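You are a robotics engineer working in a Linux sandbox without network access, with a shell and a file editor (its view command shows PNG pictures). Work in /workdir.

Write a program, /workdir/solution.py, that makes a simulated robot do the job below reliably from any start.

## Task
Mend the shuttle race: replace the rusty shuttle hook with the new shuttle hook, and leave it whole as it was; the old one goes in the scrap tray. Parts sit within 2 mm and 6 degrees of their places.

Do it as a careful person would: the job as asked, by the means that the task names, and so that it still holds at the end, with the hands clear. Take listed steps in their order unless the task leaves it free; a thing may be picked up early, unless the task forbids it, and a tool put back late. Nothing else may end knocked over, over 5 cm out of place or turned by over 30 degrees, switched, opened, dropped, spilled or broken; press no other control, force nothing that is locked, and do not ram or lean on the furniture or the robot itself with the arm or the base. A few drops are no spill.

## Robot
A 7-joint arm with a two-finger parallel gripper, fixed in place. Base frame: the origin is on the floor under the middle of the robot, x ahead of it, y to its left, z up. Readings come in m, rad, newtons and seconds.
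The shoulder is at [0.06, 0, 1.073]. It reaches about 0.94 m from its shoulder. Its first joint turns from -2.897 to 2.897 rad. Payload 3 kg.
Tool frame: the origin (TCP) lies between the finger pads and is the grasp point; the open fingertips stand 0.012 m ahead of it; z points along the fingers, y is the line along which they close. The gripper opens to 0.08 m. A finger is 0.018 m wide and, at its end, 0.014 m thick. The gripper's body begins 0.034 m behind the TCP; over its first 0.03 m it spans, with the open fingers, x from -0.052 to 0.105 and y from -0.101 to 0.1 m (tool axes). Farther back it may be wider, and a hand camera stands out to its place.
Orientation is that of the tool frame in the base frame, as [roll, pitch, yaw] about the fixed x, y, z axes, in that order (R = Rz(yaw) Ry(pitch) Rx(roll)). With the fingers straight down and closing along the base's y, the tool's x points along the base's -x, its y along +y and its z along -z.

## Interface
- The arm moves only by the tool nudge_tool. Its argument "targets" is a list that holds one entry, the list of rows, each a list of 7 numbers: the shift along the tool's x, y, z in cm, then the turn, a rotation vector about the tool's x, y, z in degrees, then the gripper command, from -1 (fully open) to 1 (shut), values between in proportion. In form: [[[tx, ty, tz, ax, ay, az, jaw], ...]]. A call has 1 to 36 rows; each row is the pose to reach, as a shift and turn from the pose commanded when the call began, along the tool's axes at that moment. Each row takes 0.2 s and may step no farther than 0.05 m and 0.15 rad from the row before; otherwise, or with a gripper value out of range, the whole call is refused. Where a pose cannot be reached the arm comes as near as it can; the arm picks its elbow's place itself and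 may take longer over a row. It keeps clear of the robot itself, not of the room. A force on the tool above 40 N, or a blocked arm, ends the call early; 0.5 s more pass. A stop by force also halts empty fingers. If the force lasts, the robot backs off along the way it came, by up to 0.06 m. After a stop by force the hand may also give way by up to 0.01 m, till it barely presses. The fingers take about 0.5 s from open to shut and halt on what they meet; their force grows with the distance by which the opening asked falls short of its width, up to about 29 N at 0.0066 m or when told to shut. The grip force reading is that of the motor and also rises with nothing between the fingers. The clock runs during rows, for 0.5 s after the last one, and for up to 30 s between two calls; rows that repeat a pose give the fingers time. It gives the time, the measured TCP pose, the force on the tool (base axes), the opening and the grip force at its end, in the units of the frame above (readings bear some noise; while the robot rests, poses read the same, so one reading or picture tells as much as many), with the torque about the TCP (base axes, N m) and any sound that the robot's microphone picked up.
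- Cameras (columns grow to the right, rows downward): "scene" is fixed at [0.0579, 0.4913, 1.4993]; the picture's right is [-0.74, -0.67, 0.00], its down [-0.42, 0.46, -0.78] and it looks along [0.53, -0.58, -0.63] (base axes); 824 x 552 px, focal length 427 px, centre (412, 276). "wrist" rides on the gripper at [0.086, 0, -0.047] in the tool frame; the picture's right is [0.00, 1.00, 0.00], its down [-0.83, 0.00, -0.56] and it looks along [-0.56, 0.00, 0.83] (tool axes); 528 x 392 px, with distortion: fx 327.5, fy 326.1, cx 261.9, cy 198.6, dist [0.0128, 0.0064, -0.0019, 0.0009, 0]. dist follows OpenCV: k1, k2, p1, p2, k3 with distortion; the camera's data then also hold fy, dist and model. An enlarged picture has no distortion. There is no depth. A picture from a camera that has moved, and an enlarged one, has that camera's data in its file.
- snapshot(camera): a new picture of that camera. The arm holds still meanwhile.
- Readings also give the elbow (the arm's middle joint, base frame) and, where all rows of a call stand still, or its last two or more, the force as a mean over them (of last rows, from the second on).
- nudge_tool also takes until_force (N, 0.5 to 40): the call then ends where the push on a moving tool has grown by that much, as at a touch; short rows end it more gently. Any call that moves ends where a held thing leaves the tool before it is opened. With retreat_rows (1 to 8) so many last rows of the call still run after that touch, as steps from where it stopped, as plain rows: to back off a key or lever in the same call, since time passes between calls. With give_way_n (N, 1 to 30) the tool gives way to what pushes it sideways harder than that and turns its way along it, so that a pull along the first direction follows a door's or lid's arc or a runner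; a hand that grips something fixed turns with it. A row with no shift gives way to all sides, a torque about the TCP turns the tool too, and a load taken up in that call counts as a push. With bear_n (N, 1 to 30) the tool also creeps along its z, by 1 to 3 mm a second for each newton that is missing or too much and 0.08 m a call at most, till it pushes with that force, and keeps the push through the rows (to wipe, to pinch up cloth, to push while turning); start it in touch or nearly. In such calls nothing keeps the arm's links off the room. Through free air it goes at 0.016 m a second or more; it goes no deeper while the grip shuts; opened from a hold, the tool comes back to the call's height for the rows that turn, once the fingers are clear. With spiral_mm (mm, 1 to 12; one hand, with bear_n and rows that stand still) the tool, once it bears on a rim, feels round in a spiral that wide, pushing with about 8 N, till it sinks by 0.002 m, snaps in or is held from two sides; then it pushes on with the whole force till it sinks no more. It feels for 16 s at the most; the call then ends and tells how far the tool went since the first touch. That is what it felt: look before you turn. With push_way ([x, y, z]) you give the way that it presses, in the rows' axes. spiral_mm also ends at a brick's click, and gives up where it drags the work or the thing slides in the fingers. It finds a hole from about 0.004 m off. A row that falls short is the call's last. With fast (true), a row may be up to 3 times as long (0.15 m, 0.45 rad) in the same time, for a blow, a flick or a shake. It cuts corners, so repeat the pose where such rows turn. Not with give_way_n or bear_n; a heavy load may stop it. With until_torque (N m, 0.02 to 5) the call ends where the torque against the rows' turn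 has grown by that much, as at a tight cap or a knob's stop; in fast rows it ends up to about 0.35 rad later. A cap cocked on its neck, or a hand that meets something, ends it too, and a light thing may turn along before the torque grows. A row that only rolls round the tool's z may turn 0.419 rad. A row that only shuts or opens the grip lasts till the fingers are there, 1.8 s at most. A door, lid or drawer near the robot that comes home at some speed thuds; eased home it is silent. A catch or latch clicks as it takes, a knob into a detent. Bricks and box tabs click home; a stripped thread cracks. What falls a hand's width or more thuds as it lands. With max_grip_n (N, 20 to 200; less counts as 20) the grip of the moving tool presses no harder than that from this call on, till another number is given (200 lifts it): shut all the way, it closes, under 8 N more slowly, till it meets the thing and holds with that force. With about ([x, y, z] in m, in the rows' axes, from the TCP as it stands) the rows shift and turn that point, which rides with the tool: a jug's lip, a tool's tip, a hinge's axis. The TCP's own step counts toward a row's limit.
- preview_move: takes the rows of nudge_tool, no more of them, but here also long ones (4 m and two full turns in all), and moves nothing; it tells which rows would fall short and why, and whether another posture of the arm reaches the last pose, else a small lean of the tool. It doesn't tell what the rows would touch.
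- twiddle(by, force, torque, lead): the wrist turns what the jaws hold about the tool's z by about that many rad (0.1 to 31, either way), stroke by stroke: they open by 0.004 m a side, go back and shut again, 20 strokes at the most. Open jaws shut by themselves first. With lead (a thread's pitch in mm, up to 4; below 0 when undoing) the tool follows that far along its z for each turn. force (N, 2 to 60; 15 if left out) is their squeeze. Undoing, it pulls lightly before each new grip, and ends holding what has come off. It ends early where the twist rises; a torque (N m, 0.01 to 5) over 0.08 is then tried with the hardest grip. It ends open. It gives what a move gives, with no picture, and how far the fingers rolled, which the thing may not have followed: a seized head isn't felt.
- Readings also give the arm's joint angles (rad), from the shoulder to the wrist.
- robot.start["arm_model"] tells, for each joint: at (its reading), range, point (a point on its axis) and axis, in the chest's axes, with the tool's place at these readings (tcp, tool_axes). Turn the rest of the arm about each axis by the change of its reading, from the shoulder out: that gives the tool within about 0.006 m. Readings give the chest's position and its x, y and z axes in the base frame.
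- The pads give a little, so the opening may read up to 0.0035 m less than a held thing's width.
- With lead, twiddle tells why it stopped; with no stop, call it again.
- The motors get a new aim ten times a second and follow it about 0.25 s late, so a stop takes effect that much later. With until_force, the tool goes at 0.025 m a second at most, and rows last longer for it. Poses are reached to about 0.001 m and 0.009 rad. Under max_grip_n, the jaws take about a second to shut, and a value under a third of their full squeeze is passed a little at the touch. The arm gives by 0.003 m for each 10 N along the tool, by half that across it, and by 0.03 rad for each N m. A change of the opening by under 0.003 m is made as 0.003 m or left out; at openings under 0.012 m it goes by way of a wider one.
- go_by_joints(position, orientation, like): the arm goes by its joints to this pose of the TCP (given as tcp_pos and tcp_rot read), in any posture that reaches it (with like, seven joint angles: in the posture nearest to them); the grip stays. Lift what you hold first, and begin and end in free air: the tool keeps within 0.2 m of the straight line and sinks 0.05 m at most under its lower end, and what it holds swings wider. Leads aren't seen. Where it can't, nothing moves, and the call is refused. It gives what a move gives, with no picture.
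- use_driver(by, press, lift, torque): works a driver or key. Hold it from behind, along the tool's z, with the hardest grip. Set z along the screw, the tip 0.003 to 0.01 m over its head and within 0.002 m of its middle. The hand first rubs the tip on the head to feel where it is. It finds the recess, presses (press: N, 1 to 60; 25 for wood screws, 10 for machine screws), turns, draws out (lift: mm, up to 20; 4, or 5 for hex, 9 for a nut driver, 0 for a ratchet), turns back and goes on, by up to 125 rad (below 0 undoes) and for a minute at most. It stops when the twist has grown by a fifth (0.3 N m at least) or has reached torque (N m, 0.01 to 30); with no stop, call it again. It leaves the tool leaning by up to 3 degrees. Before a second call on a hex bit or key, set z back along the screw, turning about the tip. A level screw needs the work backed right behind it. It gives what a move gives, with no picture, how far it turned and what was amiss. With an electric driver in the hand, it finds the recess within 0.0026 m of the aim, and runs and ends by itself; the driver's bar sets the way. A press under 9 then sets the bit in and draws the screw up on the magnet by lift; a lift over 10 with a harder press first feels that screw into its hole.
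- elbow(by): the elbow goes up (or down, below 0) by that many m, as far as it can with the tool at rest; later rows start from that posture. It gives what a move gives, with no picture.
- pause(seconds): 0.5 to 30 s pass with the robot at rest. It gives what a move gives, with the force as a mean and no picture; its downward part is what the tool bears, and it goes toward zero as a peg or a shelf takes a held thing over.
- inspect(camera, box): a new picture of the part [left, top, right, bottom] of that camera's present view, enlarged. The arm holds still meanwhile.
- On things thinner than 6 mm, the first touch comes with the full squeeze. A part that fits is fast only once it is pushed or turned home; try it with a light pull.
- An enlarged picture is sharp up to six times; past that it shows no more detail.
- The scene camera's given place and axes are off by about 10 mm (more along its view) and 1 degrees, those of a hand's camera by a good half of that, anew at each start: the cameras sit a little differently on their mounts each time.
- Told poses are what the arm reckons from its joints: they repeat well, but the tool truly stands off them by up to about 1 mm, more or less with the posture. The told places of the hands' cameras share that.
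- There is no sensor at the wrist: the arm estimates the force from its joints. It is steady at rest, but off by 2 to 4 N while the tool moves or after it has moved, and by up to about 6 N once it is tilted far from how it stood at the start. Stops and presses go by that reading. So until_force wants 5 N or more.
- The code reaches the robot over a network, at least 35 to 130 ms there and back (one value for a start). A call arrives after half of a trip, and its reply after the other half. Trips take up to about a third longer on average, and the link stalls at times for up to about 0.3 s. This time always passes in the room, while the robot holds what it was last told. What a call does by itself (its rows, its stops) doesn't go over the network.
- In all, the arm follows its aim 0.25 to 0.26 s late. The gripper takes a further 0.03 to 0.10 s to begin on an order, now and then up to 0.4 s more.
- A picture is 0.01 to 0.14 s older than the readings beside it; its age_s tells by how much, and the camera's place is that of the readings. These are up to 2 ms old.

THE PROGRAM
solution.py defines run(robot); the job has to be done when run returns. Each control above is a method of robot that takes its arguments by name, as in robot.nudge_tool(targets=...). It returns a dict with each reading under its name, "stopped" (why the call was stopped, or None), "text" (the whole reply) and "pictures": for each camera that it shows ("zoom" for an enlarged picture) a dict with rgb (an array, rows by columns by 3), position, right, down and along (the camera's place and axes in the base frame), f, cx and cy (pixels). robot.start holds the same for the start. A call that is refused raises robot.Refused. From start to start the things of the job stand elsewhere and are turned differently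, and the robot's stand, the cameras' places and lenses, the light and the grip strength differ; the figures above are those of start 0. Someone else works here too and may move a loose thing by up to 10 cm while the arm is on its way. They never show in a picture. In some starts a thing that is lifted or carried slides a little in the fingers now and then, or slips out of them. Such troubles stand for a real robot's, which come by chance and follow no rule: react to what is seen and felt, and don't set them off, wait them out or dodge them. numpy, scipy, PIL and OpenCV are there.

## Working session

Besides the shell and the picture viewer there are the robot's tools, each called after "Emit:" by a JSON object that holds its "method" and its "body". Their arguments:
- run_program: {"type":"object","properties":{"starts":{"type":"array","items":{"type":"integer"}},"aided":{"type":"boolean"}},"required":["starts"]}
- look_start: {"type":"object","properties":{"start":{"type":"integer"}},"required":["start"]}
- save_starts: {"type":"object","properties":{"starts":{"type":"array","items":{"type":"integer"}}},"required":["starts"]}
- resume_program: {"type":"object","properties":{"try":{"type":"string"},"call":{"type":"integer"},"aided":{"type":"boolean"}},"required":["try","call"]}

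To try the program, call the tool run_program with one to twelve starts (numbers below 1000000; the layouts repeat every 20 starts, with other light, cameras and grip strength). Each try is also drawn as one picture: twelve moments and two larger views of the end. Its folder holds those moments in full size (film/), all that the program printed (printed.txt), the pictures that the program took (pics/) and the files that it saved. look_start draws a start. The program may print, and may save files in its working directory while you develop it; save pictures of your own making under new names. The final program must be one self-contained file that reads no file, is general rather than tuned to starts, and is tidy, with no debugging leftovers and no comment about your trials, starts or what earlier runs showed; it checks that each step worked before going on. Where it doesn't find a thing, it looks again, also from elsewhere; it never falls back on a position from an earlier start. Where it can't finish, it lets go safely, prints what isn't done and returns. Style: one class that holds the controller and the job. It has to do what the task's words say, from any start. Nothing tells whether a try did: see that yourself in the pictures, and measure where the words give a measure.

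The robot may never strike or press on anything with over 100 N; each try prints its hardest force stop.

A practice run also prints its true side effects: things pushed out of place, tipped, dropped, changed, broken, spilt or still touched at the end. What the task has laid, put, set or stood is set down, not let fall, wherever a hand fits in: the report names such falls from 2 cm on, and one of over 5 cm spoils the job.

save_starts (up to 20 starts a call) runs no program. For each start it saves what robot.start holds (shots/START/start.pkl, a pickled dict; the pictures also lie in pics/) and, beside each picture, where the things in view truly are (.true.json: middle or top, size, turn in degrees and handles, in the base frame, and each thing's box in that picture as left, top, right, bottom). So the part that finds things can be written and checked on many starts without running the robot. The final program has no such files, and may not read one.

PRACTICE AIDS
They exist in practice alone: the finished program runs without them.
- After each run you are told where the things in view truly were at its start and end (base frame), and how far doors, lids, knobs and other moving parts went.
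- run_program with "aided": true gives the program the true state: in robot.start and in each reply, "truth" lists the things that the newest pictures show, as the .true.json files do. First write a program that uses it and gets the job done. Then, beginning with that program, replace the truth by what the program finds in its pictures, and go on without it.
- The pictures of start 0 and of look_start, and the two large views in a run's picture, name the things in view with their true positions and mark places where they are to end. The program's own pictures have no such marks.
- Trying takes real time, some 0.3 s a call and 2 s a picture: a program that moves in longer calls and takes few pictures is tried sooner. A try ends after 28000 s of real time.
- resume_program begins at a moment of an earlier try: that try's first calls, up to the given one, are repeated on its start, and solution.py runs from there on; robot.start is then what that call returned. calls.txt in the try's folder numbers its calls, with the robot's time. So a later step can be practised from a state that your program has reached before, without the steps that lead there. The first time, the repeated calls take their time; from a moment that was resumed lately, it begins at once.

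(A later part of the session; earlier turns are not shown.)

```bash
cd /workdir; ls; cat dev/mk.sh; wc -l src/*; cat src/g_job.py
```

```text
dev
pics
runs
shots
solution.py
src
start0
#!/bin/bash
cd /workdir; cat src/*.py > solution.py; for f in "$@"; do cat dev/$f.py >> solution.py; done; python3 -c "import runpy; runpy.run_path('solution.py')" && wc -l solution.py
   76 src/a_head.py
  103 src/b_shapes.py
  172 src/c_vision.py
   33 src/d_map.py
  291 src/e_arm.py
  371 src/f_find.py
  304 src/g_job.py
 1350 total

    # The job

    def approach(self, name, place):
        """Stand over a part as it will be gripped and measure it; gives the name of its shape, and the grasp."""
        self.travel(self.over(self.plan_grasp(name, place)))
        for _ in range(2):
            name = self.measure(name)
            grasp = self.plan_grasp(name, place)
            change = self.stance(self.over(grasp)) - self.stance(self.tool)
            if self.place_of(name) == place or max(norm(change[:3]), norm(change[3:])) < 12:
                break
            self.travel(self.over(grasp))
        return name, grasp

    def close_on(self, name, grasp):
        """Come down to a grasp by feel and shut the fingers gently."""
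        self.fingers(PARTS[name].gape)
        if not self.move(level(0, 0, 16) @ grasp, 15) or not self.move(grasp, 4, feel=True):
            if self.tool[2, 3] > grasp[2, 3] + 2.5:
                raise RuntimeError(f'the fingers met something over the {name}')
        self.fingers(0, max_grip_n=20)

    def shift_block(self, pose):
        """Take the block by the open race, as one takes the ring, and set it down at a pose nearby."""
        name, ring = 'race ring', PARTS['race ring']
        points, heading = self.obstacles(name, True), self.stance(self.tool)[3]
        grip = max((self.grip_on(ring, turn - 90, 0) for turn in ring.turns),
                   key=lambda grip: self.fitness(self.seat(name) @ grip, name, points)
                   - abs(self.stance(self.seat(name) @ grip)[3] - heading) / 150)
        self.travel(self.over(self.seat(name) @ grip))
        self.measure_block(self.look(self.seat(name), 45))
        self.close_on(name, self.seat(name) @ grip)
        goal = pose @ inv(self.at['block']) @ self.tool
        if self.opening > ring.width / 2 and self.rise(10, 1.5, max_grip_n=200):
            self.move(level(0, 0, 5) @ goal, 3)
            self.lower(self.tool[2, 3] - goal[2, 3] + 4)
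            self.set_block(pose)
        self.fingers(ring.gape)
        self.move(self.over(self.tool), 10)
        self.measure_block(self.look(self.seat(name), 45))

    def pick(self, name, grasp):
        """Take a part, see how it sits in the fingers and lift it clear."""
        part = PARTS[name]
        self.close_on(name, grasp)
        if abs(self.opening - part.width) > 2.5:
            self.fingers(part.gape)
            raise RuntimeError(f'the fingers missed the {name}')
        view = self.look(self.at[name] @ level(0, 0, 8), 32)
        self.held, self.grip, self.snapped = name, inv(self.tool) @ self.at[name], False
        self.grip[1, 3] = 0
        self.measure_hold(view, lifted=False)
        if not self.pull_free():
            self.let_go()
            raise RuntimeError(f'the {name} does not come off')
        if name in self.seated:
            self.seated.remove(name)
        if not self.rise(max(self.table + CARRY_HEIGHT + self.depth(self.tool) - self.tool[2, 3], 2), 6):
            raise RuntimeError(f'the {name} did not lift off')

    def pull_free(self):
        """Lift the held part a little, and put it back if the block comes with it. Tells whether it is free."""
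        unloaded = self.force[2]
        for _ in range(3):
            self.rise(8.5, 1.5, max_grip_n=200)
            if unloaded - self.force[2] < 9:
                return True
            self.rise(-8.5, 3)
        return False

    def hover(self, pose):
        """Carry the held part over a pose; gives a view of both."""
        self.travel(self.at_height(pose, self.table + CARRY_HEIGHT) @ inv(self.grip))
        middle = (pose[:3, 3] + (self.tool @ self.grip)[:3, 3] + [0, 0, 10]) / 2
        view = self.look(level(*middle), 25 + 0.6 * (self.table + CARRY_HEIGHT - pose[2, 3]))
        self.measure_hold(view)
        return view

    def let_go(self):
        name, self.held = self.held, None
        self.at[name] = self.tool @ self.grip
        self.fingers(PARTS[name].gape)
        self.move(self.over(self.tool), 10)

    def set_down(self, pose, slack=3.0):
        """Lower the held part to a pose on a flat support and let go, unless it stops more than slack short of it."""
        name, goal = self.held, pose @ inv(self.grip)
        if self.move(level(0, 0, 35) @ goal, 15) and self.move(level(0, 0, 4) @ goal, 5, feel=True):
            self.lower(self.tool[2, 3] - goal[2, 3] + 0.5)
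        if self.tool[2, 3] > goal[2, 3] + slack:
            return False
        self.let_go()
        self.at[name] = self.upright(self.at[name], pose[2, 3] - self.table)
        return True

    def park(self):
        """Set the held part down on the mat, at a spot that is seen to be bare."""
        name, free, slack = self.held, self.free.copy(), 3.0
        for _ in range(8):
            pose = self.plan_parking(name, free.copy())
            view = self.hover(pose)
            area = np.vstack([PARTS[name].outline * [share, share, 0, 1, 1, 1] for share in (0.4, 0.8, 1.1)])
            area = area[self.unhidden(view, pose, area, self.screens())]
            pixels = self.pixels(view, self.to_camera(view, pose), area)
            if not len(area) or self.is_green(self.sample(view, pixels[None])).mean() > 0.95:
                if self.set_down(pose, slack):
                    return
                slack += 10
            cell = np.rint((inv(self.mat) @ pose)[:2, 3] / 2).astype(int) + len(free) // 2
            cv2.circle(free, cell.tolist(), 10, 0, -1)
        raise RuntimeError(f'no bare spot was found for the {name}')

    def turn_over(self):
        """Right the held part on a roomy spot, by quarter turns from a hand that leans back to one that leans ahead."""
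        name, part = self.held, PARTS[self.held]
        self.park()
        rolls = [self.at[name] @ hand for hand in part.rolls]
        self.travel(self.over(rolls[0]))
        self.move(level(0, 0, 16) @ rolls[0], 15)
        for take, leave in zip(rolls[::2], rolls[1::2]):
            self.move(take, 4, feel=True)
            self.fingers(0, max_grip_n=20)
            if self.opening < part.width - 3:
                break
            self.rise(15, 3)
            self.move(level(0, 0, 15) @ leave)
            self.lower(19)
            self.fingers(part.width + 5)
        self.fingers(part.gape)
        self.move(self.over(self.tool), 10)
        self.note(faces(name)[0], self.at[name])

    def scrap(self):
        """Set the held part down in the middle of the scrap tray."""
        name = self.held
        for _ in range(3):
            middle, yaw = self.at['tray'][:2, 3], yaw_of(self.tool @ self.grip)
            points = self.obstacles(name)
            poses = {turn: level(*middle, self.table + TRAY_FLOOR, yaw + turn) for turn in range(-180, 180, 10)}
            pose = poses[max(poses, key=lambda turn: self.fitness(poses[turn] @ inv(self.grip), name, points)
                             - abs(turn) / 40)]
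            self.hover(pose)
            self.at['tray'], match = self.spot(self.look(), 'tray', self.at['tray'], 25, 15)
            if match < 0.4:
                raise RuntimeError('the scrap tray is not where it was')
            if norm(self.at['tray'][:2, 3] - middle) < 6 and self.set_down(pose, 6):
                return
        raise RuntimeError(f'the {name} does not go into the scrap tray')

    def line_up(self, pose):
        """Bring the held part to a pose as exactly as the arm allows."""
        self.move(pose @ inv(self.grip), 5, feel=True)
        for _ in range(3):
            if not self.measure_hold(self.look(pose @ level(0, 0, 8), 32)):
                raise RuntimeError(f'the {self.held} has shifted in the fingers')
            error = (pose - self.tool @ self.grip)[:3, 3] * [1, 1, 0]
            if norm(error) < 0.45:
                return
            self.nudge([level(*0.7 * error @ self.tool[:3, :3])])

    def off_seat(self):
        """How far the held part is from its seat, in the block's axes."""
        return (inv(self.seat(self.held)) @ self.tool @ self.grip)[:3, 3]

    def insert(self):
        """Set the held part into the race; after a miss it is measured anew and aimed a little to one side."""
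        name, part = self.held, PARTS[self.held]
        for x, y in ((0, 0), (0, 0), (0.4, -0.4), (-0.4, 0.4), (0.4, 0.4), (-0.4, -0.4)):
            self.measure_block(self.hover(self.seat(name)))
            if not self.fits_race(name, self.grip):
                return self.park()
            mouth = self.at['block'] @ level(0, HOOK_AIM if name == 'new hook' else 0, part.rim + 3)
            if name == 'bobbin case':
                mouth[:2, 3] = self.at['bobbin'][:2, 3]
            self.line_up(mouth @ level(x, y, 0))
            self.lower(self.off_seat()[2] + 1)
            if self.off_seat()[2] > 2.5 and part.press:
                self.nudge([np.eye(4)] * 2, bear_n=9, spiral_mm=3)
            if self.off_seat()[2] < 2.5:
                return self.settle()
            if not self.pull_free():
                self.let_go()
                raise RuntimeError(f'the {name} has jammed')
        raise RuntimeError(f'the {name} does not go into the race')

    def settle(self):
        """Let go of a part that has gone in; the case first draws the bobbin to the middle."""
        name = self.held
        if name == 'bobbin case' and norm(self.off_seat()[:2]) > 0.8 and not self.snapped:
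            self.rise(2.5, 1.5)
            self.line_up(level(0, 0, 3.5) @ self.seat(name))
            self.lower(4.5)
        self.let_go()
        self.at[name] = self.seat(name)
        self.seated.append(name)

    def press_home(self, name):
        """Push a snap fit home with both fingertips. Tells whether the part now holds as it should."""
        if not PARTS[name].press:
            return True
        opening, top = PARTS[name].press
        for _ in range(2):
            if not self.snapped:
                self.fingers(opening)
                self.move(level(*self.at[name][:3, 3] + [0, 0, top + 17], yaw_of(self.tool)) @ FINGERS_DOWN, 10)
                self.lower(5)
                self.nudge([np.eye(4)] * 8, bear_n=30, give_way_n=3)
                self.rise(30, 6)
        return self.snapped

    def deliver(self, place):
        """Take the held part to a place; one that is held unfit for the race is first set down to be taken anew."""
        if place == 'tray':
            self.scrap()
        elif place == 'race' and PARTS[self.held].rolls:
            self.turn_over()
        elif place == 'race' and self.fits_race(self.held, self.grip):
            self.insert()
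        else:
            self.park()

    def recover(self, name):
        """After a setback: get clear, set down what is held, and look over the whole mat again."""
        if self.held:
            self.park()
        self.move(self.over(self.tool), 10)
        self.fingers(80)
        views = []
        for thing in ('block', 'tray'):
            self.find_loose(views, thing)
        if name not in self.seated:
            misled = self.lost is not None
            self.lost = self.lost if misled else self.at[name]
            self.find_loose(views, name, patience=0 if misled else 2)

    def bring(self, name, place):
        """Bring a part to its place, and see that it lies there. A block that was set aside for it is set back."""
        trouble, home, self.failed_turns = None, None, []
        for _ in range(12):
            try:
                if trouble:
                    self.recover(self.lying(name))
                    trouble = None
                name, grasp = self.approach(self.lying(name), place)
                if self.place_of(name) == place and (place != 'race' or self.press_home(name)):
                    if home is None or not self.block_may_go(home):
                        return
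                    aside, home = home, None
                else:
                    aside = self.plan_way_out(name, grasp)
                    home = self.at['block'] if home is None and aside is not None else home
                if aside is None:
                    self.pick(name, grasp)
                    self.deliver(place)
                else:
                    self.shift_block(aside)
            except self.troubles as setback:
                trouble = setback
                self.failed_turns.append(self.turn)
                print(f'Setback: {setback}.')
        raise RuntimeError(trouble or f'the {name} does not come to rest in its place')

    def withdraw(self):
        """Set down whatever is still held and take the hand away."""
        if self.held:
            try:
                self.park()
            except self.troubles:
                if self.held:
                    self.lower(min(self.tool[2, 3] - self.table, 140), 4)
                    self.let_go()
        if self.mat is not None:
            self.move(self.at_height(self.tool, max(self.tool[2, 3], self.table + 100)), 10)
            self.travel(self.overlook(self.mat[:2, 3], -135))

    def prepare(self):
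        """Survey the bench; each new attempt looks from other places."""
        for _ in range(3):
            try:
                return self.survey()
            except self.troubles as setback:
                print(f'Setback: {setback}.')
        raise RuntimeError('the bench was not made out')

    def mend(self):
        """Do the steps in their order, and tell what is left if one can't be done."""
        left = list(STEPS)
        try:
            self.prepare()
            while left:
                self.bring(*left[0])
                left.pop(0)
            print('The new hook is in, the race is whole again and the rusty hook lies in the scrap tray.')
        except self.troubles as trouble:
            print(f'Stopped: {trouble}. Not done:', ', '.join(f'{name} to the {place}' for name, place in left))
        try:
            self.withdraw()
        except self.troubles as trouble:
            print(f'The hand could not withdraw: {trouble}.')


def run(robot):
    ShuttleRace(robot).mend()
```

```bash
cd /workdir; cat src/a_head.py src/b_shapes.py src/d_map.py
```

```text
"""Mend the shuttle race: strip it, scrap the rusty hook, fit the new one and rebuild it.

Lengths are in mm and angles in degrees. A pose is a 4 x 4 matrix. A part's own frame has
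its origin on the part's axis, at its underside. An outline is an array of edge points,
each row a position and the direction of the edge there.
"""
from itertools import cycle, product
from types import SimpleNamespace

import cv2
import numpy as np
from numpy.linalg import inv, norm
from scipy.spatial.transform import Rotation


def moved(start, change):
    """A pose shifted by change[:3] and turned about its origin by the vector change[3:]."""
    result = start.copy()
    result[:3, 3] += change[:3]
    result[:3, :3] = cv2.Rodrigues(np.radians(np.array(change[3:], float)))[0] @ start[:3, :3]
    return result


def level(x, y, z, yaw=0.0):
    """An upright pose."""
    return moved(np.eye(4), [x, y, z, 0, 0, yaw])


def yaw_of(pose):
    return np.degrees(np.arctan2(pose[1, 0], pose[0, 0]))


def tilt_of(pose):
    return np.degrees(np.arccos(min(1.0, abs(pose[2, 2]))))


def wrap(angle):
    return (angle + 180) % 360 - 180


def carried(pose, points):
    """Where points that are given in a pose's own frame lie."""
    return points[..., :3] @ pose[:3, :3].T + pose[:3, 3]


def polar(radius, angle, z):
    return radius * np.cos(np.radians(angle)), radius * np.sin(np.radians(angle)), z


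def arc(radius, z, first=0, last=360, at=(0, 0), pitch=1.5):
    """The outline of a level arc, with a point every pitch."""
    count = max(8, int(radius * np.radians(last - first) / pitch))
    t = np.radians(first + (last - first) * (np.arange(count) + 0.5) / count)
    return np.column_stack([at[0] + radius * np.cos(t), at[1] + radius * np.sin(t), z + 0 * t,
                            -np.sin(t), np.cos(t), 0 * t])


def line(a, b, pitch=1.0):
    """The outline of a straight edge, with a point every pitch."""
    span = np.subtract(b, a, dtype=float)
    count = max(2, int(norm(span) / pitch))
    t = (np.arange(count)[:, None] + 0.5) / count
    return np.hstack([a + t * span, np.tile(span / norm(span), (count, 1))])


def placed(pose, outline):
    """An outline that is given in a pose's own frame, as it lies."""
    return np.hstack([carried(pose, outline), outline[:, 3:] @ pose[:3, :3].T])


def mirrored(*pieces):
    """Outline pieces together with their mirror images across x = 0."""
    half = np.vstack(pieces)
    return np.vstack([half, half * [-1, 1, 1, -1, 1, 1]])


# The shapes of the things. The block is a plate with two lugs, two posts and the cup of the race.
PLATE = mirrored(line((54.7, -40, 23.5), (54.7, 40, 23.5), 4), line((28, 41.7, 23.5), (52, 41.7, 23.5), 4),
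                 line((0, -41.7, 23.5), (52, -41.7, 23.5), 4))
BLOCK = np.vstack([PLATE, mirrored(
    line((44.3, -7, 26.6), (44.3, 7, 26.6)), line((33, 7.85, 26.6), (43, 7.85, 26.6)),
    line((33, -7.85, 26.6), (43, -7.85, 26.6)), arc(3.9, 28.3, at=(37, 0), pitch=1), arc(0.9, 55.3, at=(7, 33.4)))])
POSTS = mirrored(line((7, 33.4, 24), (7, 33.4, 57), 3))
CUP = arc(21.7, 41)
RING = np.vstack([arc(28, 10, pitch=3), arc(28.8, 9, pitch=3), arc(17.35, 10)])
BOBBIN = np.vstack([arc(10.2, 12, pitch=1), arc(2.9, 12, pitch=0.7)])
CASE = np.vstack([arc(11.2, 15.1, 112, 428), arc(12.25, 14, 112, 428), mirrored(
    line((3.95, 11.5, 14.7), (2.85, 35, 14.7)), line((0, 37.2, 14.7), (1.5, 37.2, 14.7)),
    line((9, -2, 15.9), (9, 2, 15.9)), line((0, 2.6, 15.9), (8, 2.6, 15.9)), line((0, -2.6, 15.9), (8, -2.6, 15.9)))])
HOOK = np.vstack([arc(20.8, 5, -10, 183), arc(16.55, 5, -10, 171, pitch=3), arc(12.35, 2.8, 142, 348, pitch=1),
                  line(polar(16.55, -12, 5), polar(20.8, -12, 5), 0.5),
                  line(polar(16.55, 172, 5), polar(20.9, 193, 5), 0.7),
                  line(polar(12.35, -6.4, 2.8), polar(16.5, -11.6, 2.8), 0.7),
                  line(polar(12.35, 134, 2.8), polar(16.5, 139, 2.8), 0.7), arc(1.1, 15)])
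# Upside down, the hook rests on its pin and its rim. The side by which each part is righted lies toward -y.
ON_PIN = moved(np.diag([-1.0, 1, -1, 1]), [0, 0, 14.3, -26.4, -5.5, 0])
HOOK_BELOW = placed(ON_PIN, HOOK[HOOK[:, 2] < 6] * [1, 1, 0, 1, 1, 1])
RING_BELOW = np.vstack([arc(28.8, 10, pitch=3), arc(26.7, 10, pitch=3), arc(17.35, 3)])
CASE_BELOW = np.vstack([arc(12.25, 15.9), arc(11, 15.9), mirrored(
    line((3.5, -21, 2.6), (2.85, -35, 2.6)), line((0, -37.2, 2.6), (1.5, -37.2, 2.6)))])
TRAY = mirrored(line((42.5, -30, 19), (42.5, 30, 19), 3), line((0, 37.5, 19), (35, 37.5, 19), 3),
                line((0, -37.5, 19), (35, -37.5, 19), 3), line((39.5, -30, 19), (39.5, 30, 19), 3),
                line((0, 34.5, 19), (35, 34.5, 19), 3), line((0, -34.5, 19), (35, -34.5, 19), 3))

# The robot: the camera's nominal pose on the hand, a finger pad's front face, the hand's bulk and the camera mast.
MOUNT = np.eye(4)
MOUNT[:3, :3] = Rotation.from_euler('xyz', [-34.2, 0, 90], degrees=True).as_matrix()
MOUNT[:3, 3] = 85.6, -0.2, -47.3
PAD = np.vstack([line((9.4, -4.4, 0), (9.4, 7.6, 0), 0.5), line((2, -6, 0), (7, -6, 0)),
                 line((2, 9.35, 0), (12, 9.35, 0))])
PAD_FACE = np.array([[0, 0, 1, 9], [1, 0, 0, 0], [0, 1, 0, 0], [0, 0, 0, 1.0]])
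FINGERS_DOWN = np.diag([1.0, -1, -1, 1])
SHOULDER = np.array([60, 0, 1073.0])
HAND_BOXES = np.array([[[-22, -101, -60], [22, 101, -34]], [[-32, -102, -110], [32, 102, -55]],
                       [[-52, -17, -110], [-22, 17, -37]], [[22, -16, -100], [105, 16, -34]],
                       [[-60, -60, -260], [60, 60, -110]]], float)
MAST = np.array([-160, 172.0])
# The way over the mast: bearing, reach and height from the shoulder, lean of the hand, joint angles.
OVER_MAST = ((175, 520, 150, 0, (1.85, -0.4, 1.0, 1.9, 0.35, 1.4, 0.3)),
             (160, 340, 740, 80, (2.8, -0.5, 0, 1.2, 0, 1, 0)),
             (80, 340, 740, 80, (1.4, -0.5, 0, 1.2, 0, 1, 0)),
             (80, 520, 60, 0, (1.4, 0, 0, 2, 0, 1.1, 0)))

BENCH_HEIGHT = 780.0  # A first guess; the survey measures it.
CARRY_HEIGHT = 62.0  # A part's underside clears the posts.
TRAY_FLOOR = 4.0
PLATE_TOP, PLATE_HALF = 24.0, (55.0, 42.5)
TIPPED = 4.0  # A part that tilts by more leans on something.
HOOK_AIM = -0.7  # The hook has more play toward the driver than toward the wall of the race.
# Places from which the mat is looked over: ahead of its middle and to the side, as seen from the shoulder.
VIEWPOINTS = ((-95, 0), (-135, -30), (-135, 30), (-45, 0), (-185, 0), (-10, -60), (-160, 70), (-10, 60), (-160, -70))

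# seat: height in the race; rim: height at which the part lands when it misses the seat;
# grip: height of the TCP on the part; width and gape: finger opening on it and before taking it;
# turns: hand headings, from the part's -y, that meet a flat and miss the horn; foot: its lower edge;
# press: for a snap fit, the finger opening and the height on the part at which it is pushed home;
# patch: where its colour shows; rolls: for a part that lies upside down, the hand's poses to right it.
PARTS = {
    'bobbin case': SimpleNamespace(
        outline=CASE, foot=arc(12.25, 0.5), patch=None, round=False, seat=38, rim=51, grip=19, width=23.8, gape=40,
        press=(8, 15.9), turns=(12, -12, 36, -36, 168, -168, 144, -144), rolls=[]),
    'bobbin': SimpleNamespace(
        outline=BOBBIN, foot=arc(10.2, 0.5), patch=None, round=True, seat=38, rim=51, grip=19, width=19.2, gape=36,
        press=None, turns=range(-162, 180, 36), rolls=[]),
    'race ring': SimpleNamespace(
        outline=RING, foot=arc(28.8, 0.3, pitch=3), patch=arc(23, 10), round=True, seat=34, rim=41, grip=13.5,
        width=56.8, gape=74, press=(38, 10), turns=range(-170, 180, 20), rolls=[]),
    'new hook': SimpleNamespace(
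        outline=HOOK, foot=np.vstack([arc(12.35, 0.3, 150, 340), arc(20.8, 0.3, -10, 183)]), patch=arc(8, 2.8),
        round=False, seat=36, rim=41, grip=19, width=3.6, gape=18, press=None, turns=range(-180, 180, 10), rolls=[]),
}


def add_upturned(name, rolls, **changes):
    """Enter the shape that a part has upside down. Each roll is a shift toward -y, a height and a lean."""
    poses = [level(0, -shift, height, -90) @ moved(FINGERS_DOWN, [0, 0, 0, 0, -lean, 0])
             for shift, height, lean in rolls]
    PARTS['upturned ' + name] = SimpleNamespace(**dict(vars(PARTS[name]), rolls=poses, **changes))


def faces(name):
    """The names of a part's shapes, whichever way up it lies."""
    return [other for other in PARTS if other.removeprefix('upturned ') == name.removeprefix('upturned ')]


add_upturned('bobbin case', [(4, 20, -26), (-10, 21, 52), (0, 19, -26), (-7, 14, 44)],
             outline=CASE_BELOW, turns=range(-180, 180, 12))
add_upturned('race ring', [(5, 15.2, -24), (-10, 34, 64), (0, 35, -34), (-6, 14, 44)],
             outline=RING_BELOW, patch=arc(22, 3))
add_upturned('new hook', [(3, 20, -26), (-9, 25, 56), (0, 26, -29), (-5, 14, 44)],
             outline=HOOK_BELOW, foot=placed(ON_PIN, arc(20.8, 5, -10, 183)), patch=placed(ON_PIN, arc(8, 0)),
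             width=41, gape=56, turns=(0, 12, -12, 180, 168, -168))
PARTS['rusty hook'], PARTS['upturned rusty hook'] = PARTS['new hook'], PARTS['upturned new hook']
THINGS = dict(PARTS, block=SimpleNamespace(outline=BLOCK, patch=None, round=False),
              tray=SimpleNamespace(outline=TRAY, patch=TRAY, round=False))
STEPS = [('bobbin case', 'mat'), ('bobbin', 'mat'), ('race ring', 'mat'), ('rusty hook', 'tray'),
         ('new hook', 'race'), ('race ring', 'race'), ('bobbin', 'race'), ('bobbin case', 'race')]



    def tall_things(self, views, table):
        """Points of whatever stands more than 30 mm over the table, by stereo between the views."""
        first = views[0]
        rows, columns = np.indices(first.image.shape[:2])
        to_base = inv(self.to_camera(first, np.eye(4)))
        pixels = np.dstack([columns, rows])
        rays = np.dstack([(pixels - first.centre) / first.f, np.ones(rows.shape)]) @ to_base[:3, :3].T
        eye = to_base[:3, 3]
        details = [SimpleNamespace(image=view.image - cv2.GaussianBlur(view.image, (0, 0), 4)) for view in views]
        heights = np.array([-1e5, -1000, 0, 300, 500, 600, 660, 700, *(table + np.arange(-50, 200, 6.0))])
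        costs = []
        for z in heights:
            points = eye + rays * ((z - eye[2]) / np.minimum(rays[..., 2:], -0.05))
            cost = 0
            for view, detail in zip(views[1:], details[1:]):
                there = self.pixels(view, self.to_camera(view, np.eye(4)), points)
                gap = abs(self.sample(detail, there) - details[0].image).mean(-1)
                cost = cost + cv2.blur(np.where(self.inside(view, there), gap, 4).astype('f4'), (7, 7))
            costs.append(cost / (len(views) - 1))
        costs = np.array(costs)
        z, best, low = heights[costs.argmin(0)], costs.min(0), costs[heights < table + 20].min(0)
        sure = (z > table + 30) & (low > 2.2 * best + 1)
        sure &= abs(z - cv2.medianBlur(z.astype('f4'), 5)) < 7
        sure = cv2.morphologyEx(sure.astype('u1'), cv2.MORPH_OPEN, np.ones((3, 3), 'u1')) > 0
        points = (eye + rays * ((z - eye[2]) / np.minimum(rays[..., 2], -0.05))[..., None])[sure]
        cells, counts = np.unique(np.rint(points / 6), axis=0, return_counts=True)
        return 6 * cells[counts >= 4]

    @staticmethod
    def is_green(colours):
        hue, saturation, value = np.moveaxis(cv2.cvtColor(colours / np.float32(255), cv2.COLOR_RGB2HSV), -1, 0)
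        return (hue > 104) & (hue < 184) & (saturation > 0.2) & (value < 0.6)
```

```bash
cd /workdir; cat src/c_vision.py src/e_arm.py
```

```text
class ShuttleRace:
    """The controller and the job. A step that goes wrong raises RuntimeError and is tried again."""

    def __init__(self, robot):
        self.robot = robot
        self.troubles = (RuntimeError, ValueError, cv2.error, robot.Refused)
        self.lens, self.bias = inv(MOUNT), np.zeros(3)  # From tool to camera axes; from read to pictured tool place.
        self.table, self.mat = BENCH_HEIGHT, None
        self.free, self.tall = None, np.zeros((0, 3))  # A chart of the mat, and points of the tall things round it.
        self.at = {}  # The pose in which each thing was last seen or left.
        self.lost = None  # Where a missing part was last known to be.
        self.seated = ['rusty hook', 'race ring', 'bobbin', 'bobbin case']
        self.held, self.grip = None, None  # The part in the hand, and its pose in tool axes.
        self.turn, self.failed_turns = 0, []
        self.jaw, self.snapped = -1.0, False
        self.viewpoints = cycle(VIEWPOINTS)
        self.read(robot.start)

    # Pictures

    @staticmethod
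    def view_of(picture, opening=80.0):
        """A smoothed picture with its lens data, and the tool's pose and opening when it was taken."""
        camera = np.eye(4)
        axes = np.column_stack([picture['right'], picture['down'], picture['along']])
        camera[:3, :3] = Rotation.from_matrix(axes).as_matrix()
        camera[:3, 3] = 1000 * np.asarray(picture['position'])
        return SimpleNamespace(
            image=cv2.GaussianBlur(picture['rgb'].astype('f4'), (0, 0), 0.9), f=picture['f'],
            centre=np.array([picture['cx'], picture['cy']]) - 0.5, tool=camera @ inv(MOUNT), opening=opening)

    def to_camera(self, view, pose):
        return self.lens @ inv(view.tool) @ pose

    @staticmethod
    def pixels(view, to_camera, points):
        seen = carried(to_camera, points)
        return view.centre + view.f * seen[..., :2] / np.maximum(seen[..., 2:], 1.0)

    @staticmethod
    def sample(view, pixels):
        return cv2.remap(view.image, pixels.astype('f4'), None, cv2.INTER_LINEAR,
                         borderMode=cv2.BORDER_REPLICATE)

    @staticmethod
    def inside(view, pixels, margin=3):
        return ((pixels > margin) & (pixels < np.array(view.image.shape[1::-1]) - 1 - margin)).all(-1)

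    @staticmethod
    def finger_boxes(opening):
        """The fingers as boxes in tool axes, each a low and a high corner."""
        half = opening / 2
        right = np.array([[[-9, half, -10], [9, half + 14, 9]], [[-7, half, 9], [7, half + 13, 12]],
                          [[-11, half, -40], [11, half + 26, -8]]])
        left = right.copy()
        left[:, :, 1] = -right[:, ::-1, 1]
        return np.vstack([right, left])

    def unhidden(self, view, pose, points, screens=()):
        """Which points show in the view, with neither a finger nor a screen (a box in tool axes) before them."""
        eye = inv(self.lens)[:3, 3]
        rays = carried(inv(view.tool) @ pose, points) - eye + 1e-6
        free = self.inside(view, self.pixels(view, self.to_camera(view, pose), points))
        for low, high in [*self.finger_boxes(view.opening), *screens]:
            a, b = (low - 0.5 - eye) / rays, (high + 0.5 - eye) / rays
            free &= np.minimum(a, b).max(-1) > np.minimum(np.maximum(a, b).min(-1), 1.0)
        return free

    def edges(self, view, to_camera, outline, reach):
        """The picture's edges next to an outline, within reach mm: places, normals and weights."""
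        at = self.pixels(view, to_camera, outline)
        along = self.pixels(view, to_camera, outline[:, :3] + 0.1 * outline[:, 3:]) - at
        along /= norm(along, axis=1, keepdims=True) + 1e-9
        normal = along[:, ::-1] * [-1, 1]
        span = max(2.0, reach * view.f / carried(to_camera, outline)[:, 2].mean())
        steps = np.arange(-np.ceil(span) - 1.5, np.ceil(span) + 1.6, 0.5)
        across = at[:, None] + normal[:, None] * steps[:, None]
        profile = sum(self.sample(view, across + k * along[:, None]) for k in (-1.5, 0, 1.5)) / 3
        slope = norm(profile[:, 2:] - profile[:, :-2], axis=-1)
        before, here, after, steps = slope[:, :-2], slope[:, 1:-1], slope[:, 2:], steps[2:-2]
        merit = (here >= before) * (here >= after) * here / (here + 10) * np.exp(-(steps / span) ** 2)
        best = np.arange(len(at)), merit.argmax(1)
        bend = np.minimum(before[best] - 2 * here[best] + after[best], -1e-6)
        offset = steps[best[1]] + np.clip(0.25 * (before[best] - after[best]) / bend, -0.5, 0.5)
        weight = (merit[best] > 0) * self.inside(view, at) * here[best] ** 2 / (here[best] ** 2 + 16)
        return at + normal * offset[:, None], normal, weight, span

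    def align(self, sights, spread, reaches, guess=0.0):
        """Fit changes, of about the given spread, that lay outlines on the edges in their pictures.

        sights(change) lists (view, to_camera, outline). Gives the change and each sight's share of matched edge.
        """
        spread = np.array(spread, float)
        change = guess + np.zeros(len(spread))
        for reach in reaches:
            found = [self.edges(*sight, reach) for sight in sights(change)]
            weight = np.concatenate([edge[2] for edge in found])
            width = np.concatenate([np.full(len(edge[2]), max(0.6, edge[3] / 4)) for edge in found])

            def misfit(trial):
                return np.concatenate([((self.pixels(*sight) - edge[0]) * edge[1]).sum(1)
                                       for sight, edge in zip(sights(trial), found)])

            error = misfit(change)
            slope = np.column_stack([(misfit(change + 0.01 * unit) - error) / 0.01 for unit in np.eye(len(change))])
            step = 0 * change
            for _ in range(6):
                trust = weight / (1 + ((error + slope @ step) / width) ** 2) / width ** 2 / 4
                step = np.linalg.solve(slope.T * trust @ slope + np.diag(spread ** -2),
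                                       -slope.T @ (trust * error) - change / spread ** 2)
            change = change + step
        matched = weight * np.exp(-(misfit(change) / 1.2) ** 2)
        ends = np.cumsum([len(edge[2]) for edge in found])[:-1]
        return change, [part.mean() for part in np.split(matched, ends)]

    def flat(self, view, pose, half, cell):
        """The view laid out on the x-y plane of a pose, and where it really shows that plane."""
        axis = np.arange(-half, half + cell / 2, cell)
        points = np.stack([*np.meshgrid(axis, axis), np.zeros((len(axis), len(axis)))], -1)
        pixels = self.pixels(view, self.to_camera(view, pose), points)
        return self.sample(view, pixels), self.inside(view, pixels), points

    def scan(self, view, outline, about, radius, turns=(np.eye(4),), count=3, cell=0.4):
        """The poses in the plane of about, within radius of it and turned so, that fit an outline to the view best."""
        height = np.median(outline[:, 2])
        outline = outline - [0, 0, height, 0, 0, 0]
        plane = about @ level(0, 0, height)
        eye = inv(self.to_camera(view, plane))[:3, 3]
        cell = max(cell, 0.8 * norm(eye) / view.f, radius / 150)
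        casts = [turn[:2, :3].T - np.outer(turn[2, :3], eye[:2] / eye[2]) for turn in turns]
        size = int(max(norm(outline[:, :3] @ cast, axis=1).max() for cast in casts) / cell) + 2
        image, shown, points = self.flat(view, plane, radius + size * cell, cell)
        gradient = cv2.Sobel(image, -1, 1, 0) + 1j * cv2.Sobel(image, -1, 0, 1)
        field = shown * (gradient ** 2).sum(-1) / ((abs(gradient) ** 2).sum(-1) + 30 ** 2)
        field = cv2.GaussianBlur(np.dstack([field.real, field.imag]).astype('f4'), (0, 0), 0.7)
        best, which = -1.0, 0
        for index, cast in enumerate(casts):
            column, row = np.rint(outline[:, :3] @ cast / cell).astype(int).T + size
            double = 2 * np.arctan2(*(outline[:, 3:] @ cast).T[::-1])
            template = np.zeros((2 * size + 1, 2 * size + 1, 2), 'f4')
            np.add.at(template, (row, column), -np.column_stack([np.cos(double), np.sin(double)]) / len(row))
            score = cv2.matchTemplate(field, template, cv2.TM_CCORR)
            best, which = np.maximum(best, score), np.where(score > best, index, which)
        points = points[size:-size, size:-size]
        poses = []
        for _ in range(count):
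            peak = np.unravel_index(best.argmax(), best.shape)
            poses.append(plane @ level(*points[peak]) @ turns[which[peak]] @ level(0, 0, -height))
            best[norm(points - points[peak], axis=-1) < max(2.0, radius / 20)] = -1
        return poses

    def refine(self, view, outline, pose, spread, reaches=(1.5, 0.8, 0.5, 0.3, 0.3), screens=(), axes=np.eye(4)):
        """A pose fitted to one view, and its share of matched edge. The spread counts along axes."""
        shown = self.unhidden(view, pose, outline, screens)
        if shown.mean() < 0.2:
            return pose, 0.0
        start, to_camera = inv(axes) @ pose, self.to_camera(view, axes)
        change, (match,) = self.align(lambda d: [(view, to_camera @ moved(start, d), outline[shown])], spread, reaches)
        return axes @ moved(start, change), match

    @staticmethod
    def best_fit(fit, starts, steps=((0.9, 0, 0, 0, 0, 0), (0, 0.9, 0, 0, 0, 0)), rounds=1):
        """The best result of fit(start), over the starts and over steps to either side from the best of them."""
        best = max(map(fit, starts), key=lambda result: result[1])
        for _ in range(rounds):
            nearby = [fit(best[0] @ moved(np.eye(4), sign * np.array(step))) for step in steps for sign in (1, -1)]
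            best = max([best, *nearby], key=lambda result: result[1])
        return best

    @staticmethod
    def pad_outline(opening):
        return mirrored(PAD + [opening / 2, 0, 0, 0, 0, 0])

    # Arm

    def read(self, reply):
        """Take in the readings of a reply, and whether a snap fit was heard to take or to part."""
        self.tool = np.eye(4)
        self.tool[:3, :3] = Rotation.from_euler('xyz', reply['tcp_rot']).as_matrix()
        self.tool[:3, 3] = 1000 * np.asarray(reply['tcp_pos']) + self.bias
        self.opening = 1000 * reply['gripper_width']
        self.force, self.elbow = np.asarray(reply['force']), 1000 * np.asarray(reply['elbow'])
        heard = str(reply.get('heard'))
        if 'snap' in heard or 'pop' in heard:
            self.snapped = heard.rfind('snap') > heard.rfind('pop')

    def nudge(self, changes, **limits):
        """Run rows, each a pose in the tool's present axes. Tells whether they ran to their end."""
        rows = [[*(change[:3, 3] / 10).tolist(),
                 *Rotation.from_matrix(change[:3, :3]).as_rotvec(degrees=True).tolist(), self.jaw]
                for change in changes]
        reply = self.robot.nudge_tool(targets=[rows], **limits)
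        self.read(reply)
        if self.held and self.opening < PARTS[self.held].width / 2:
            name, self.held = self.held, None
            self.at[name] = self.tool @ self.grip
            raise RuntimeError(f'the {name} slipped out of the fingers')
        return not reply['stopped']

    def fingers(self, opening, **limits):
        """Open or shut the fingers to an opening."""
        self.jaw = 1 - opening / 40
        if abs(self.opening - opening) > 2:
            self.nudge([np.eye(4)] * 2, **limits)

    @staticmethod
    def bearing(pose):
        return np.degrees(np.arctan2(pose[1, 3] - SHOULDER[1], pose[0, 3] - SHOULDER[0]))

    def stance(self, pose):
        """A tool pose as place, heading and lean; the heading is counted within the last joint's range."""
        lean = np.array([pose[1, 2], -pose[0, 2]])
        lean *= tilt_of(pose) / (norm(lean) + 1e-12)
        heading, bearing = yaw_of(moved(pose, [0, 0, 0, *-lean, 0])), self.bearing(pose)
        return np.array([*pose[:3, 3], bearing + 45 + (heading - bearing - 45) % 360, *lean])

    @staticmethod
    def pose_of(stance):
        return moved(level(*stance[:4]) @ FINGERS_DOWN, [0, 0, 0, *stance[4:], 0])

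    def path(self, start, goal, step):
        a, b = self.stance(start), self.stance(goal)
        count = int(max(norm((b - a)[:3]) / step, norm((b - a)[3:]) / 6)) + 1
        return [self.pose_of(a + (b - a) * (k + 1) / count) for k in range(count)]

    def move(self, goal, step=25.0, feel=False):
        """A straight move; with feel it ends at the first touch. Tells whether it went all the way."""
        path = self.path(self.tool, goal, step)
        limits = {'until_force': 6.0} if feel else {}
        return all(self.nudge([inv(self.tool) @ pose for pose in path[k:k + 24]], **limits)
                   for k in range(0, len(path), 24))

    def rise(self, height, step, **limits):
        """Go straight up, or down, from the pose last commanded."""
        count = int(abs(height) / step) + 1
        return self.nudge([level(*self.tool[2, :3] * height * (k + 1) / count) for k in range(count)], **limits)

    def lower(self, depth, step=1.5):
        """Go straight down till something is touched. Tells whether the whole depth was free."""
        return self.rise(-depth, step, until_force=6.0)

    @staticmethod
    def at_height(pose, z):
        return level(0, 0, z - pose[2, 3]) @ pose

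    def depth(self, pose):
        """How far below its TCP the hand, at a pose, reaches with what it holds."""
        boxes = np.vstack([HAND_BOXES, self.finger_boxes(self.opening), *([box] for box in self.screens())])
        return (boxes * -pose[2, :3]).max(1).sum(1).max()

    def over(self, pose):
        """The pose above a grasp from which it is looked at."""
        return self.at_height(pose, max(pose[2, 3] + 45, self.table + CARRY_HEIGHT + 11 + self.depth(pose)))

    def travel(self, goal):
        """Rise, cross and come down to a goal; the hand turns over the mat's middle where that leaves more room."""
        clear = self.table + CARRY_HEIGHT + max(self.depth(self.tool), self.depth(goal))
        start, end = self.stance(self.tool), self.stance(goal)
        if norm((end - start)[:2]) < 4 and norm((end - start)[3:]) < 8:
            routes = [[end]]
        else:
            low = max(clear, min(start[2], end[2]))
            leave, arrive = start.copy(), end.copy()
            leave[2], arrive[2] = max(start[2], low), max(end[2], low)
            routes = [[leave, arrive, end]]
            for share in (0.3, 0.6, 1.0):
                for near in (leave, arrive):
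                    hub = near[:2] + share * (self.mat[:2, 3] - near[:2])
                    routes.append([leave, [*hub, *leave[2:]], [*hub, *arrive[2:]], arrive, end])
        plans = []
        for route in routes:
            stops = [self.tool] + [self.pose_of(np.array(stance)) for stance in route]
            legs = [(b, min(self.clearance(pose, self.tall, self.opening) for pose in self.path(a, b, 15)))
                    for a, b in zip(stops, stops[1:]) if not np.allclose(a, b, atol=1e-3)]
            plans.append((sum(max(0, 15 - room) ** 2 + 4 for _, room in legs), legs))
        for stop, room in min(plans, key=lambda plan: plan[0])[1]:
            if not self.move(stop, 20 if self.held else 30, feel=room < 12):
                raise RuntimeError('the hand met something on its way')
        if norm((goal - self.tool)[:3, 3]) > 20:
            raise RuntimeError('the arm fell short of its goal')

    def behind_mast(self):
        """Whether the camera mast stands between the forearm and the front of the robot."""
        forearm, mast = self.tool[:2, 3] - self.elbow[:2], MAST - self.elbow[:2]
        return self.tool[0, 3] < SHOULDER[0] and np.linalg.det([forearm, mast]) < 80 * norm(forearm)

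    def pass_mast(self):
        """Bring the arm from behind the robot's camera mast to its front: away from it, over its top and down."""
        for bearing, reach, height, lean, joints in OVER_MAST:
            hand = moved(level(reach, 0, height, 180) @ FINGERS_DOWN, [0, 0, 0, 0, -lean, 0])
            pose = level(*SHOULDER, bearing) @ hand
            try:
                self.read(self.robot.go_by_joints(
                    position=(pose[:3, 3] / 1000).tolist(), like=list(joints),
                    orientation=Rotation.from_matrix(pose[:3, :3]).as_euler('xyz').tolist()))
            except self.robot.Refused:
                continue
        if self.behind_mast() or tilt_of(self.tool) > 5:
            raise RuntimeError('the arm did not get past the mast')

    def look(self, pose=None, half=50.0):
        """A picture from the hand, enlarged to half mm round a pose. It also tells the readings' bias."""
        size = np.array([528, 392])
        box = np.array([0, 0, *size])
        if pose is not None:
            lens = self.robot.start['pictures']['wrist']
            x, y, z = self.to_camera(self, pose)[:3, 3]
            z = max(z, 30.0)
            extent = np.minimum(size * half * lens['f'] / z / size[1], size / 2)
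            centre = np.clip([lens['cx'] + lens['f'] * x / z, lens['cy'] + lens['f'] * y / z], extent, size - extent)
            box = np.rint([*centre - extent, *centre + extent])
        reply = self.robot.inspect(camera='wrist', box=[int(side) for side in box])
        view = self.view_of(reply['pictures']['zoom'], self.opening)
        self.bias += 0.2 * (view.tool - self.tool)[:3, 3]
        self.tool = view.tool
        return view

    # Room and reach

    def reach_margin(self, pose):
        """How far a tool pose lies within the reach of the arm and the range of its last joint."""
        wrist = pose[:3, 3] - 210.4 * pose[:3, 2] - SHOULDER
        along = wrist @ pose[:3, 2]
        stretch = np.hypot(along, norm(wrist - along * pose[:3, 2]) - 88)
        heading = self.stance(pose)[3] - self.bearing(pose)
        return min(719.4 - stretch, heading - 66, 384 - tilt_of(pose) * 0.7 - heading)

    def clearance(self, pose, points, *openings, cap=15.0):
        """The least distance from the hand, at a pose and its openings, to the points; below 0 where they meet."""
        points = carried(inv(pose), points)
        points = points[(abs(points[:, :2]) < 105 + cap).all(1) & (points[:, 2] < 12 + cap)]
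        if not len(points):
            return cap
        boxes = np.vstack([HAND_BOXES, *map(self.finger_boxes, openings)])
        outside = np.maximum(boxes[:, None, 0] - points, points - boxes[:, None, 1])
        return min(cap, (norm(np.maximum(outside, 0), axis=-1) + np.minimum(outside.max(-1), 0)).min())

    def obstacles(self, name, on_race=False):
        """Points on all that stands about, but for the named part and, for work on the race, what is seated."""
        plate = np.array([(x, y, PLATE_TOP) for x in np.linspace(-55, 55, 12) for y in np.linspace(-42.5, 42.5, 10)])
        points = [self.tall] + [carried(self.at['block'], piece) for piece in (plate, PLATE, POSTS, BLOCK[::3])]
        if not on_race:
            points.append(carried(self.at['block'], arc(25.5, 41, pitch=5)))
        for other, pose in self.at.items():
            if other not in (name, 'block') and not (on_race and other in self.seated):
                points.append(carried(pose, THINGS[other].outline[::2]))
        return np.vstack(points)

    def seat(self, name):
        return self.at['block'] @ level(0, 0, PARTS[name].seat)

    def fitness(self, pose, name, points):
        """How well the hand fits at a pose: 0 with room all round, below -10 where it touches or can't reach."""
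        return (self.clearance(pose, points, PARTS[name].width, PARTS[name].gape, cap=10) - 10
                + 5 * min(self.reach_margin(pose) - 3, self.reach_margin(self.over(pose)) - 1, 0))

    def fits_race(self, name, grip):
        """Whether a part that is held so can be set into the race, and let go of there."""
        tool, part = self.seat(name) @ inv(grip), PARTS[name]
        return (tilt_of(tool) < 5 and self.fitness(tool, name, self.obstacles(name, True)) > -20
                and self.clearance(tool, carried(self.at['block'], POSTS), part.width, part.gape) > 1.5)

    @staticmethod
    def grip_on(part, heading, lean):
        """The tool's pose on a part, with the fingers leaning about their closing line and ending above its foot."""
        return level(0, 0, part.grip + abs(lean) / 14, heading) @ moved(FINGERS_DOWN, [0, 0, 0, 0, -lean, 0])

    def plan_grasp(self, name, place):
        """The tool pose that best takes a part and, if it is bound for the race, also sets it in."""
        part, pose = PARTS[name], self.at[name]
        here, there = self.obstacles(name, self.above_race(name)), self.obstacles(name, True)
        turns = {*part.turns, *(range(-180, 180, 6) if part.round else ())}
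        options = []
        for turn, lean in product(sorted(turns), range(-45, 46, 15) if tilt_of(pose) > TIPPED else [0]):
            grip = self.grip_on(part, turn - 90, lean)
            tool = pose @ grip
            fit = self.fitness(tool, name, here)
            merit = fit + 2 * min(fit + 9, 0) - abs(self.stance(tool)[3] - self.stance(self.tool)[3]) / 150
            merit -= 0 if turn in part.turns else 8
            merit -= sum(2 for failed in self.failed_turns if abs(wrap(turn - failed)) < 15)
            if tilt_of(pose) > TIPPED:
                merit -= tilt_of(tool) / 8 + abs(lean) / 12 + 5 * max(self.table + self.depth(tool) - tool[2, 3], 0)
            elif place == 'race' and not part.rolls or name in self.seated:
                merit += max(self.fitness(self.seat(name) @ grip, name, there), -12) / 1.5 - abs(turn) / 50
                merit -= 0 if self.fits_race(name, inv(grip)) else 5
            options.append((merit, turn, tool))
        if max(self.reach_margin(option[2]) for option in options) < 2:
            return self.plan_stretch(name, here)
        _, self.turn, tool = max(options, key=lambda option: option[0])
        return tool

    def plan_stretch(self, name, points):
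        """A grasp with the fingers leaning outward, for a part beyond the upright hand's reach."""
        part, pose = PARTS[name], self.at[name]
        points = points[norm(points[:, :2] - pose[:2, 3], axis=1) < 190]
        bearing, options = self.bearing(pose), []
        for lean, side, short in product(range(6, 53, 2), range(-40, 11, 2), (0, 3)):
            tool = level(*pose[:3, 3], bearing + side) @ level(-short, 0, -0.5) @ self.grip_on(part, 0, lean)
            if self.reach_margin(tool) > 2:
                room = self.clearance(tool, points, part.gape, cap=6)
                options.append((room - lean / 8 - short / 3 - abs(side) / 20, tool))
        if not options:
            raise RuntimeError(f'the {name} lies out of reach')
        return max(options, key=lambda option: option[0])[1]

    def block_may_go(self, pose):
        """Whether the block can be shifted to a pose: the race is open, and the place is free and within reach."""
        points = np.vstack([self.tall] + [carried(self.at[name], THINGS[name].outline)
                                          for name in self.at if name not in ('block', *self.seated)])
        gap = (abs(carried(inv(pose), points)[:, :2]) - PLATE_HALF).max(1).min()
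        tool = level(*pose[:2, 3], self.table + PARTS['race ring'].rim, self.bearing(pose) + 180) @ FINGERS_DOWN
        return 'race ring' not in self.seated and gap > 3 and self.reach_margin(tool) > 3

    def plan_way_out(self, name, grasp):
        """Where to shift the block if it hems in the grasp of a part on the mat, else None."""
        def room(pose):
            return self.clearance(grasp, carried(pose, BLOCK), PARTS[name].gape, cap=8)

        block = self.at['block']
        if room(block) > 1 or self.place_of(name) != 'mat':
            return None
        poses = [level(*polar(shift, angle, 0)) @ block for shift in (8, 16, 24) for angle in range(0, 360, 20)]
        return max((pose for pose in poses if room(pose) > 3 and self.block_may_go(pose)),
                   key=lambda pose: room(pose) - norm(pose - block) / 4, default=None)

    def plan_parking(self, name, free):
        """A pose on free mat for the held part, near the race and turned much as it will be set in."""
        part, points = PARTS[name], self.obstacles(name)
        middle = len(free) // 2

        def cells(places):
            column, row = np.clip(np.rint(carried(inv(self.mat), places)[..., :2] / 2).astype(int) + middle,
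                                  0, 2 * middle).T
            return row.T, column.T

        for other, pose in self.at.items():
            if other != name:
                shape = np.column_stack(cells(carried(pose, THINGS[other].outline))[::-1])
                cv2.fillConvexPoly(free, cv2.convexHull(shape.astype('i4')), 0)
        room = 2 * cv2.distanceTransform(free, cv2.DIST_L2, 5)
        rows, columns = np.nonzero(room[::4, ::4] > 14)
        spots = carried(self.mat, np.column_stack([8 * columns - 2 * middle, 8 * rows - 2 * middle, 0 * rows]))
        spots[:, 2] = self.table
        cost = norm(spots[:, :2] - self.at['block'][:2, 3], axis=1) / 40
        cost += np.maximum(norm(spots - SHOULDER, axis=1) - 830, 0) / 2
        if 'new hook' in self.at and 'new hook' not in (name, *self.seated):
            cost += np.maximum(120 - norm(spots - self.at['new hook'][:3, 3], axis=1), 0) / 15
        options = []
        for turn in range(-180, 180, 15):
            turned = level(0, 0, 0, yaw_of(self.at['block']) + turn)
            margin = room[cells(spots[:, None] + carried(turned, part.outline[::3]))].min(1)
            merit = np.minimum(margin, 16) - 16 - cost - abs(turn) / 25
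            options += [(merit[k], level(*spots[k]) @ turned) for k in np.nonzero(margin > 5)[0]]
        best, choice = -np.inf, None
        for merit, pose in sorted(options, key=lambda option: -option[0]):
            if merit <= best:
                break
            fit = min(self.fitness(pose @ hand, name, points) for hand in (inv(self.grip), *part.rolls))
            if fit > -9 and merit + fit > best:
                best, choice = merit + fit, pose
        if choice is None:
            raise RuntimeError(f'there is no room on the mat for the {name}')
        return choice
```

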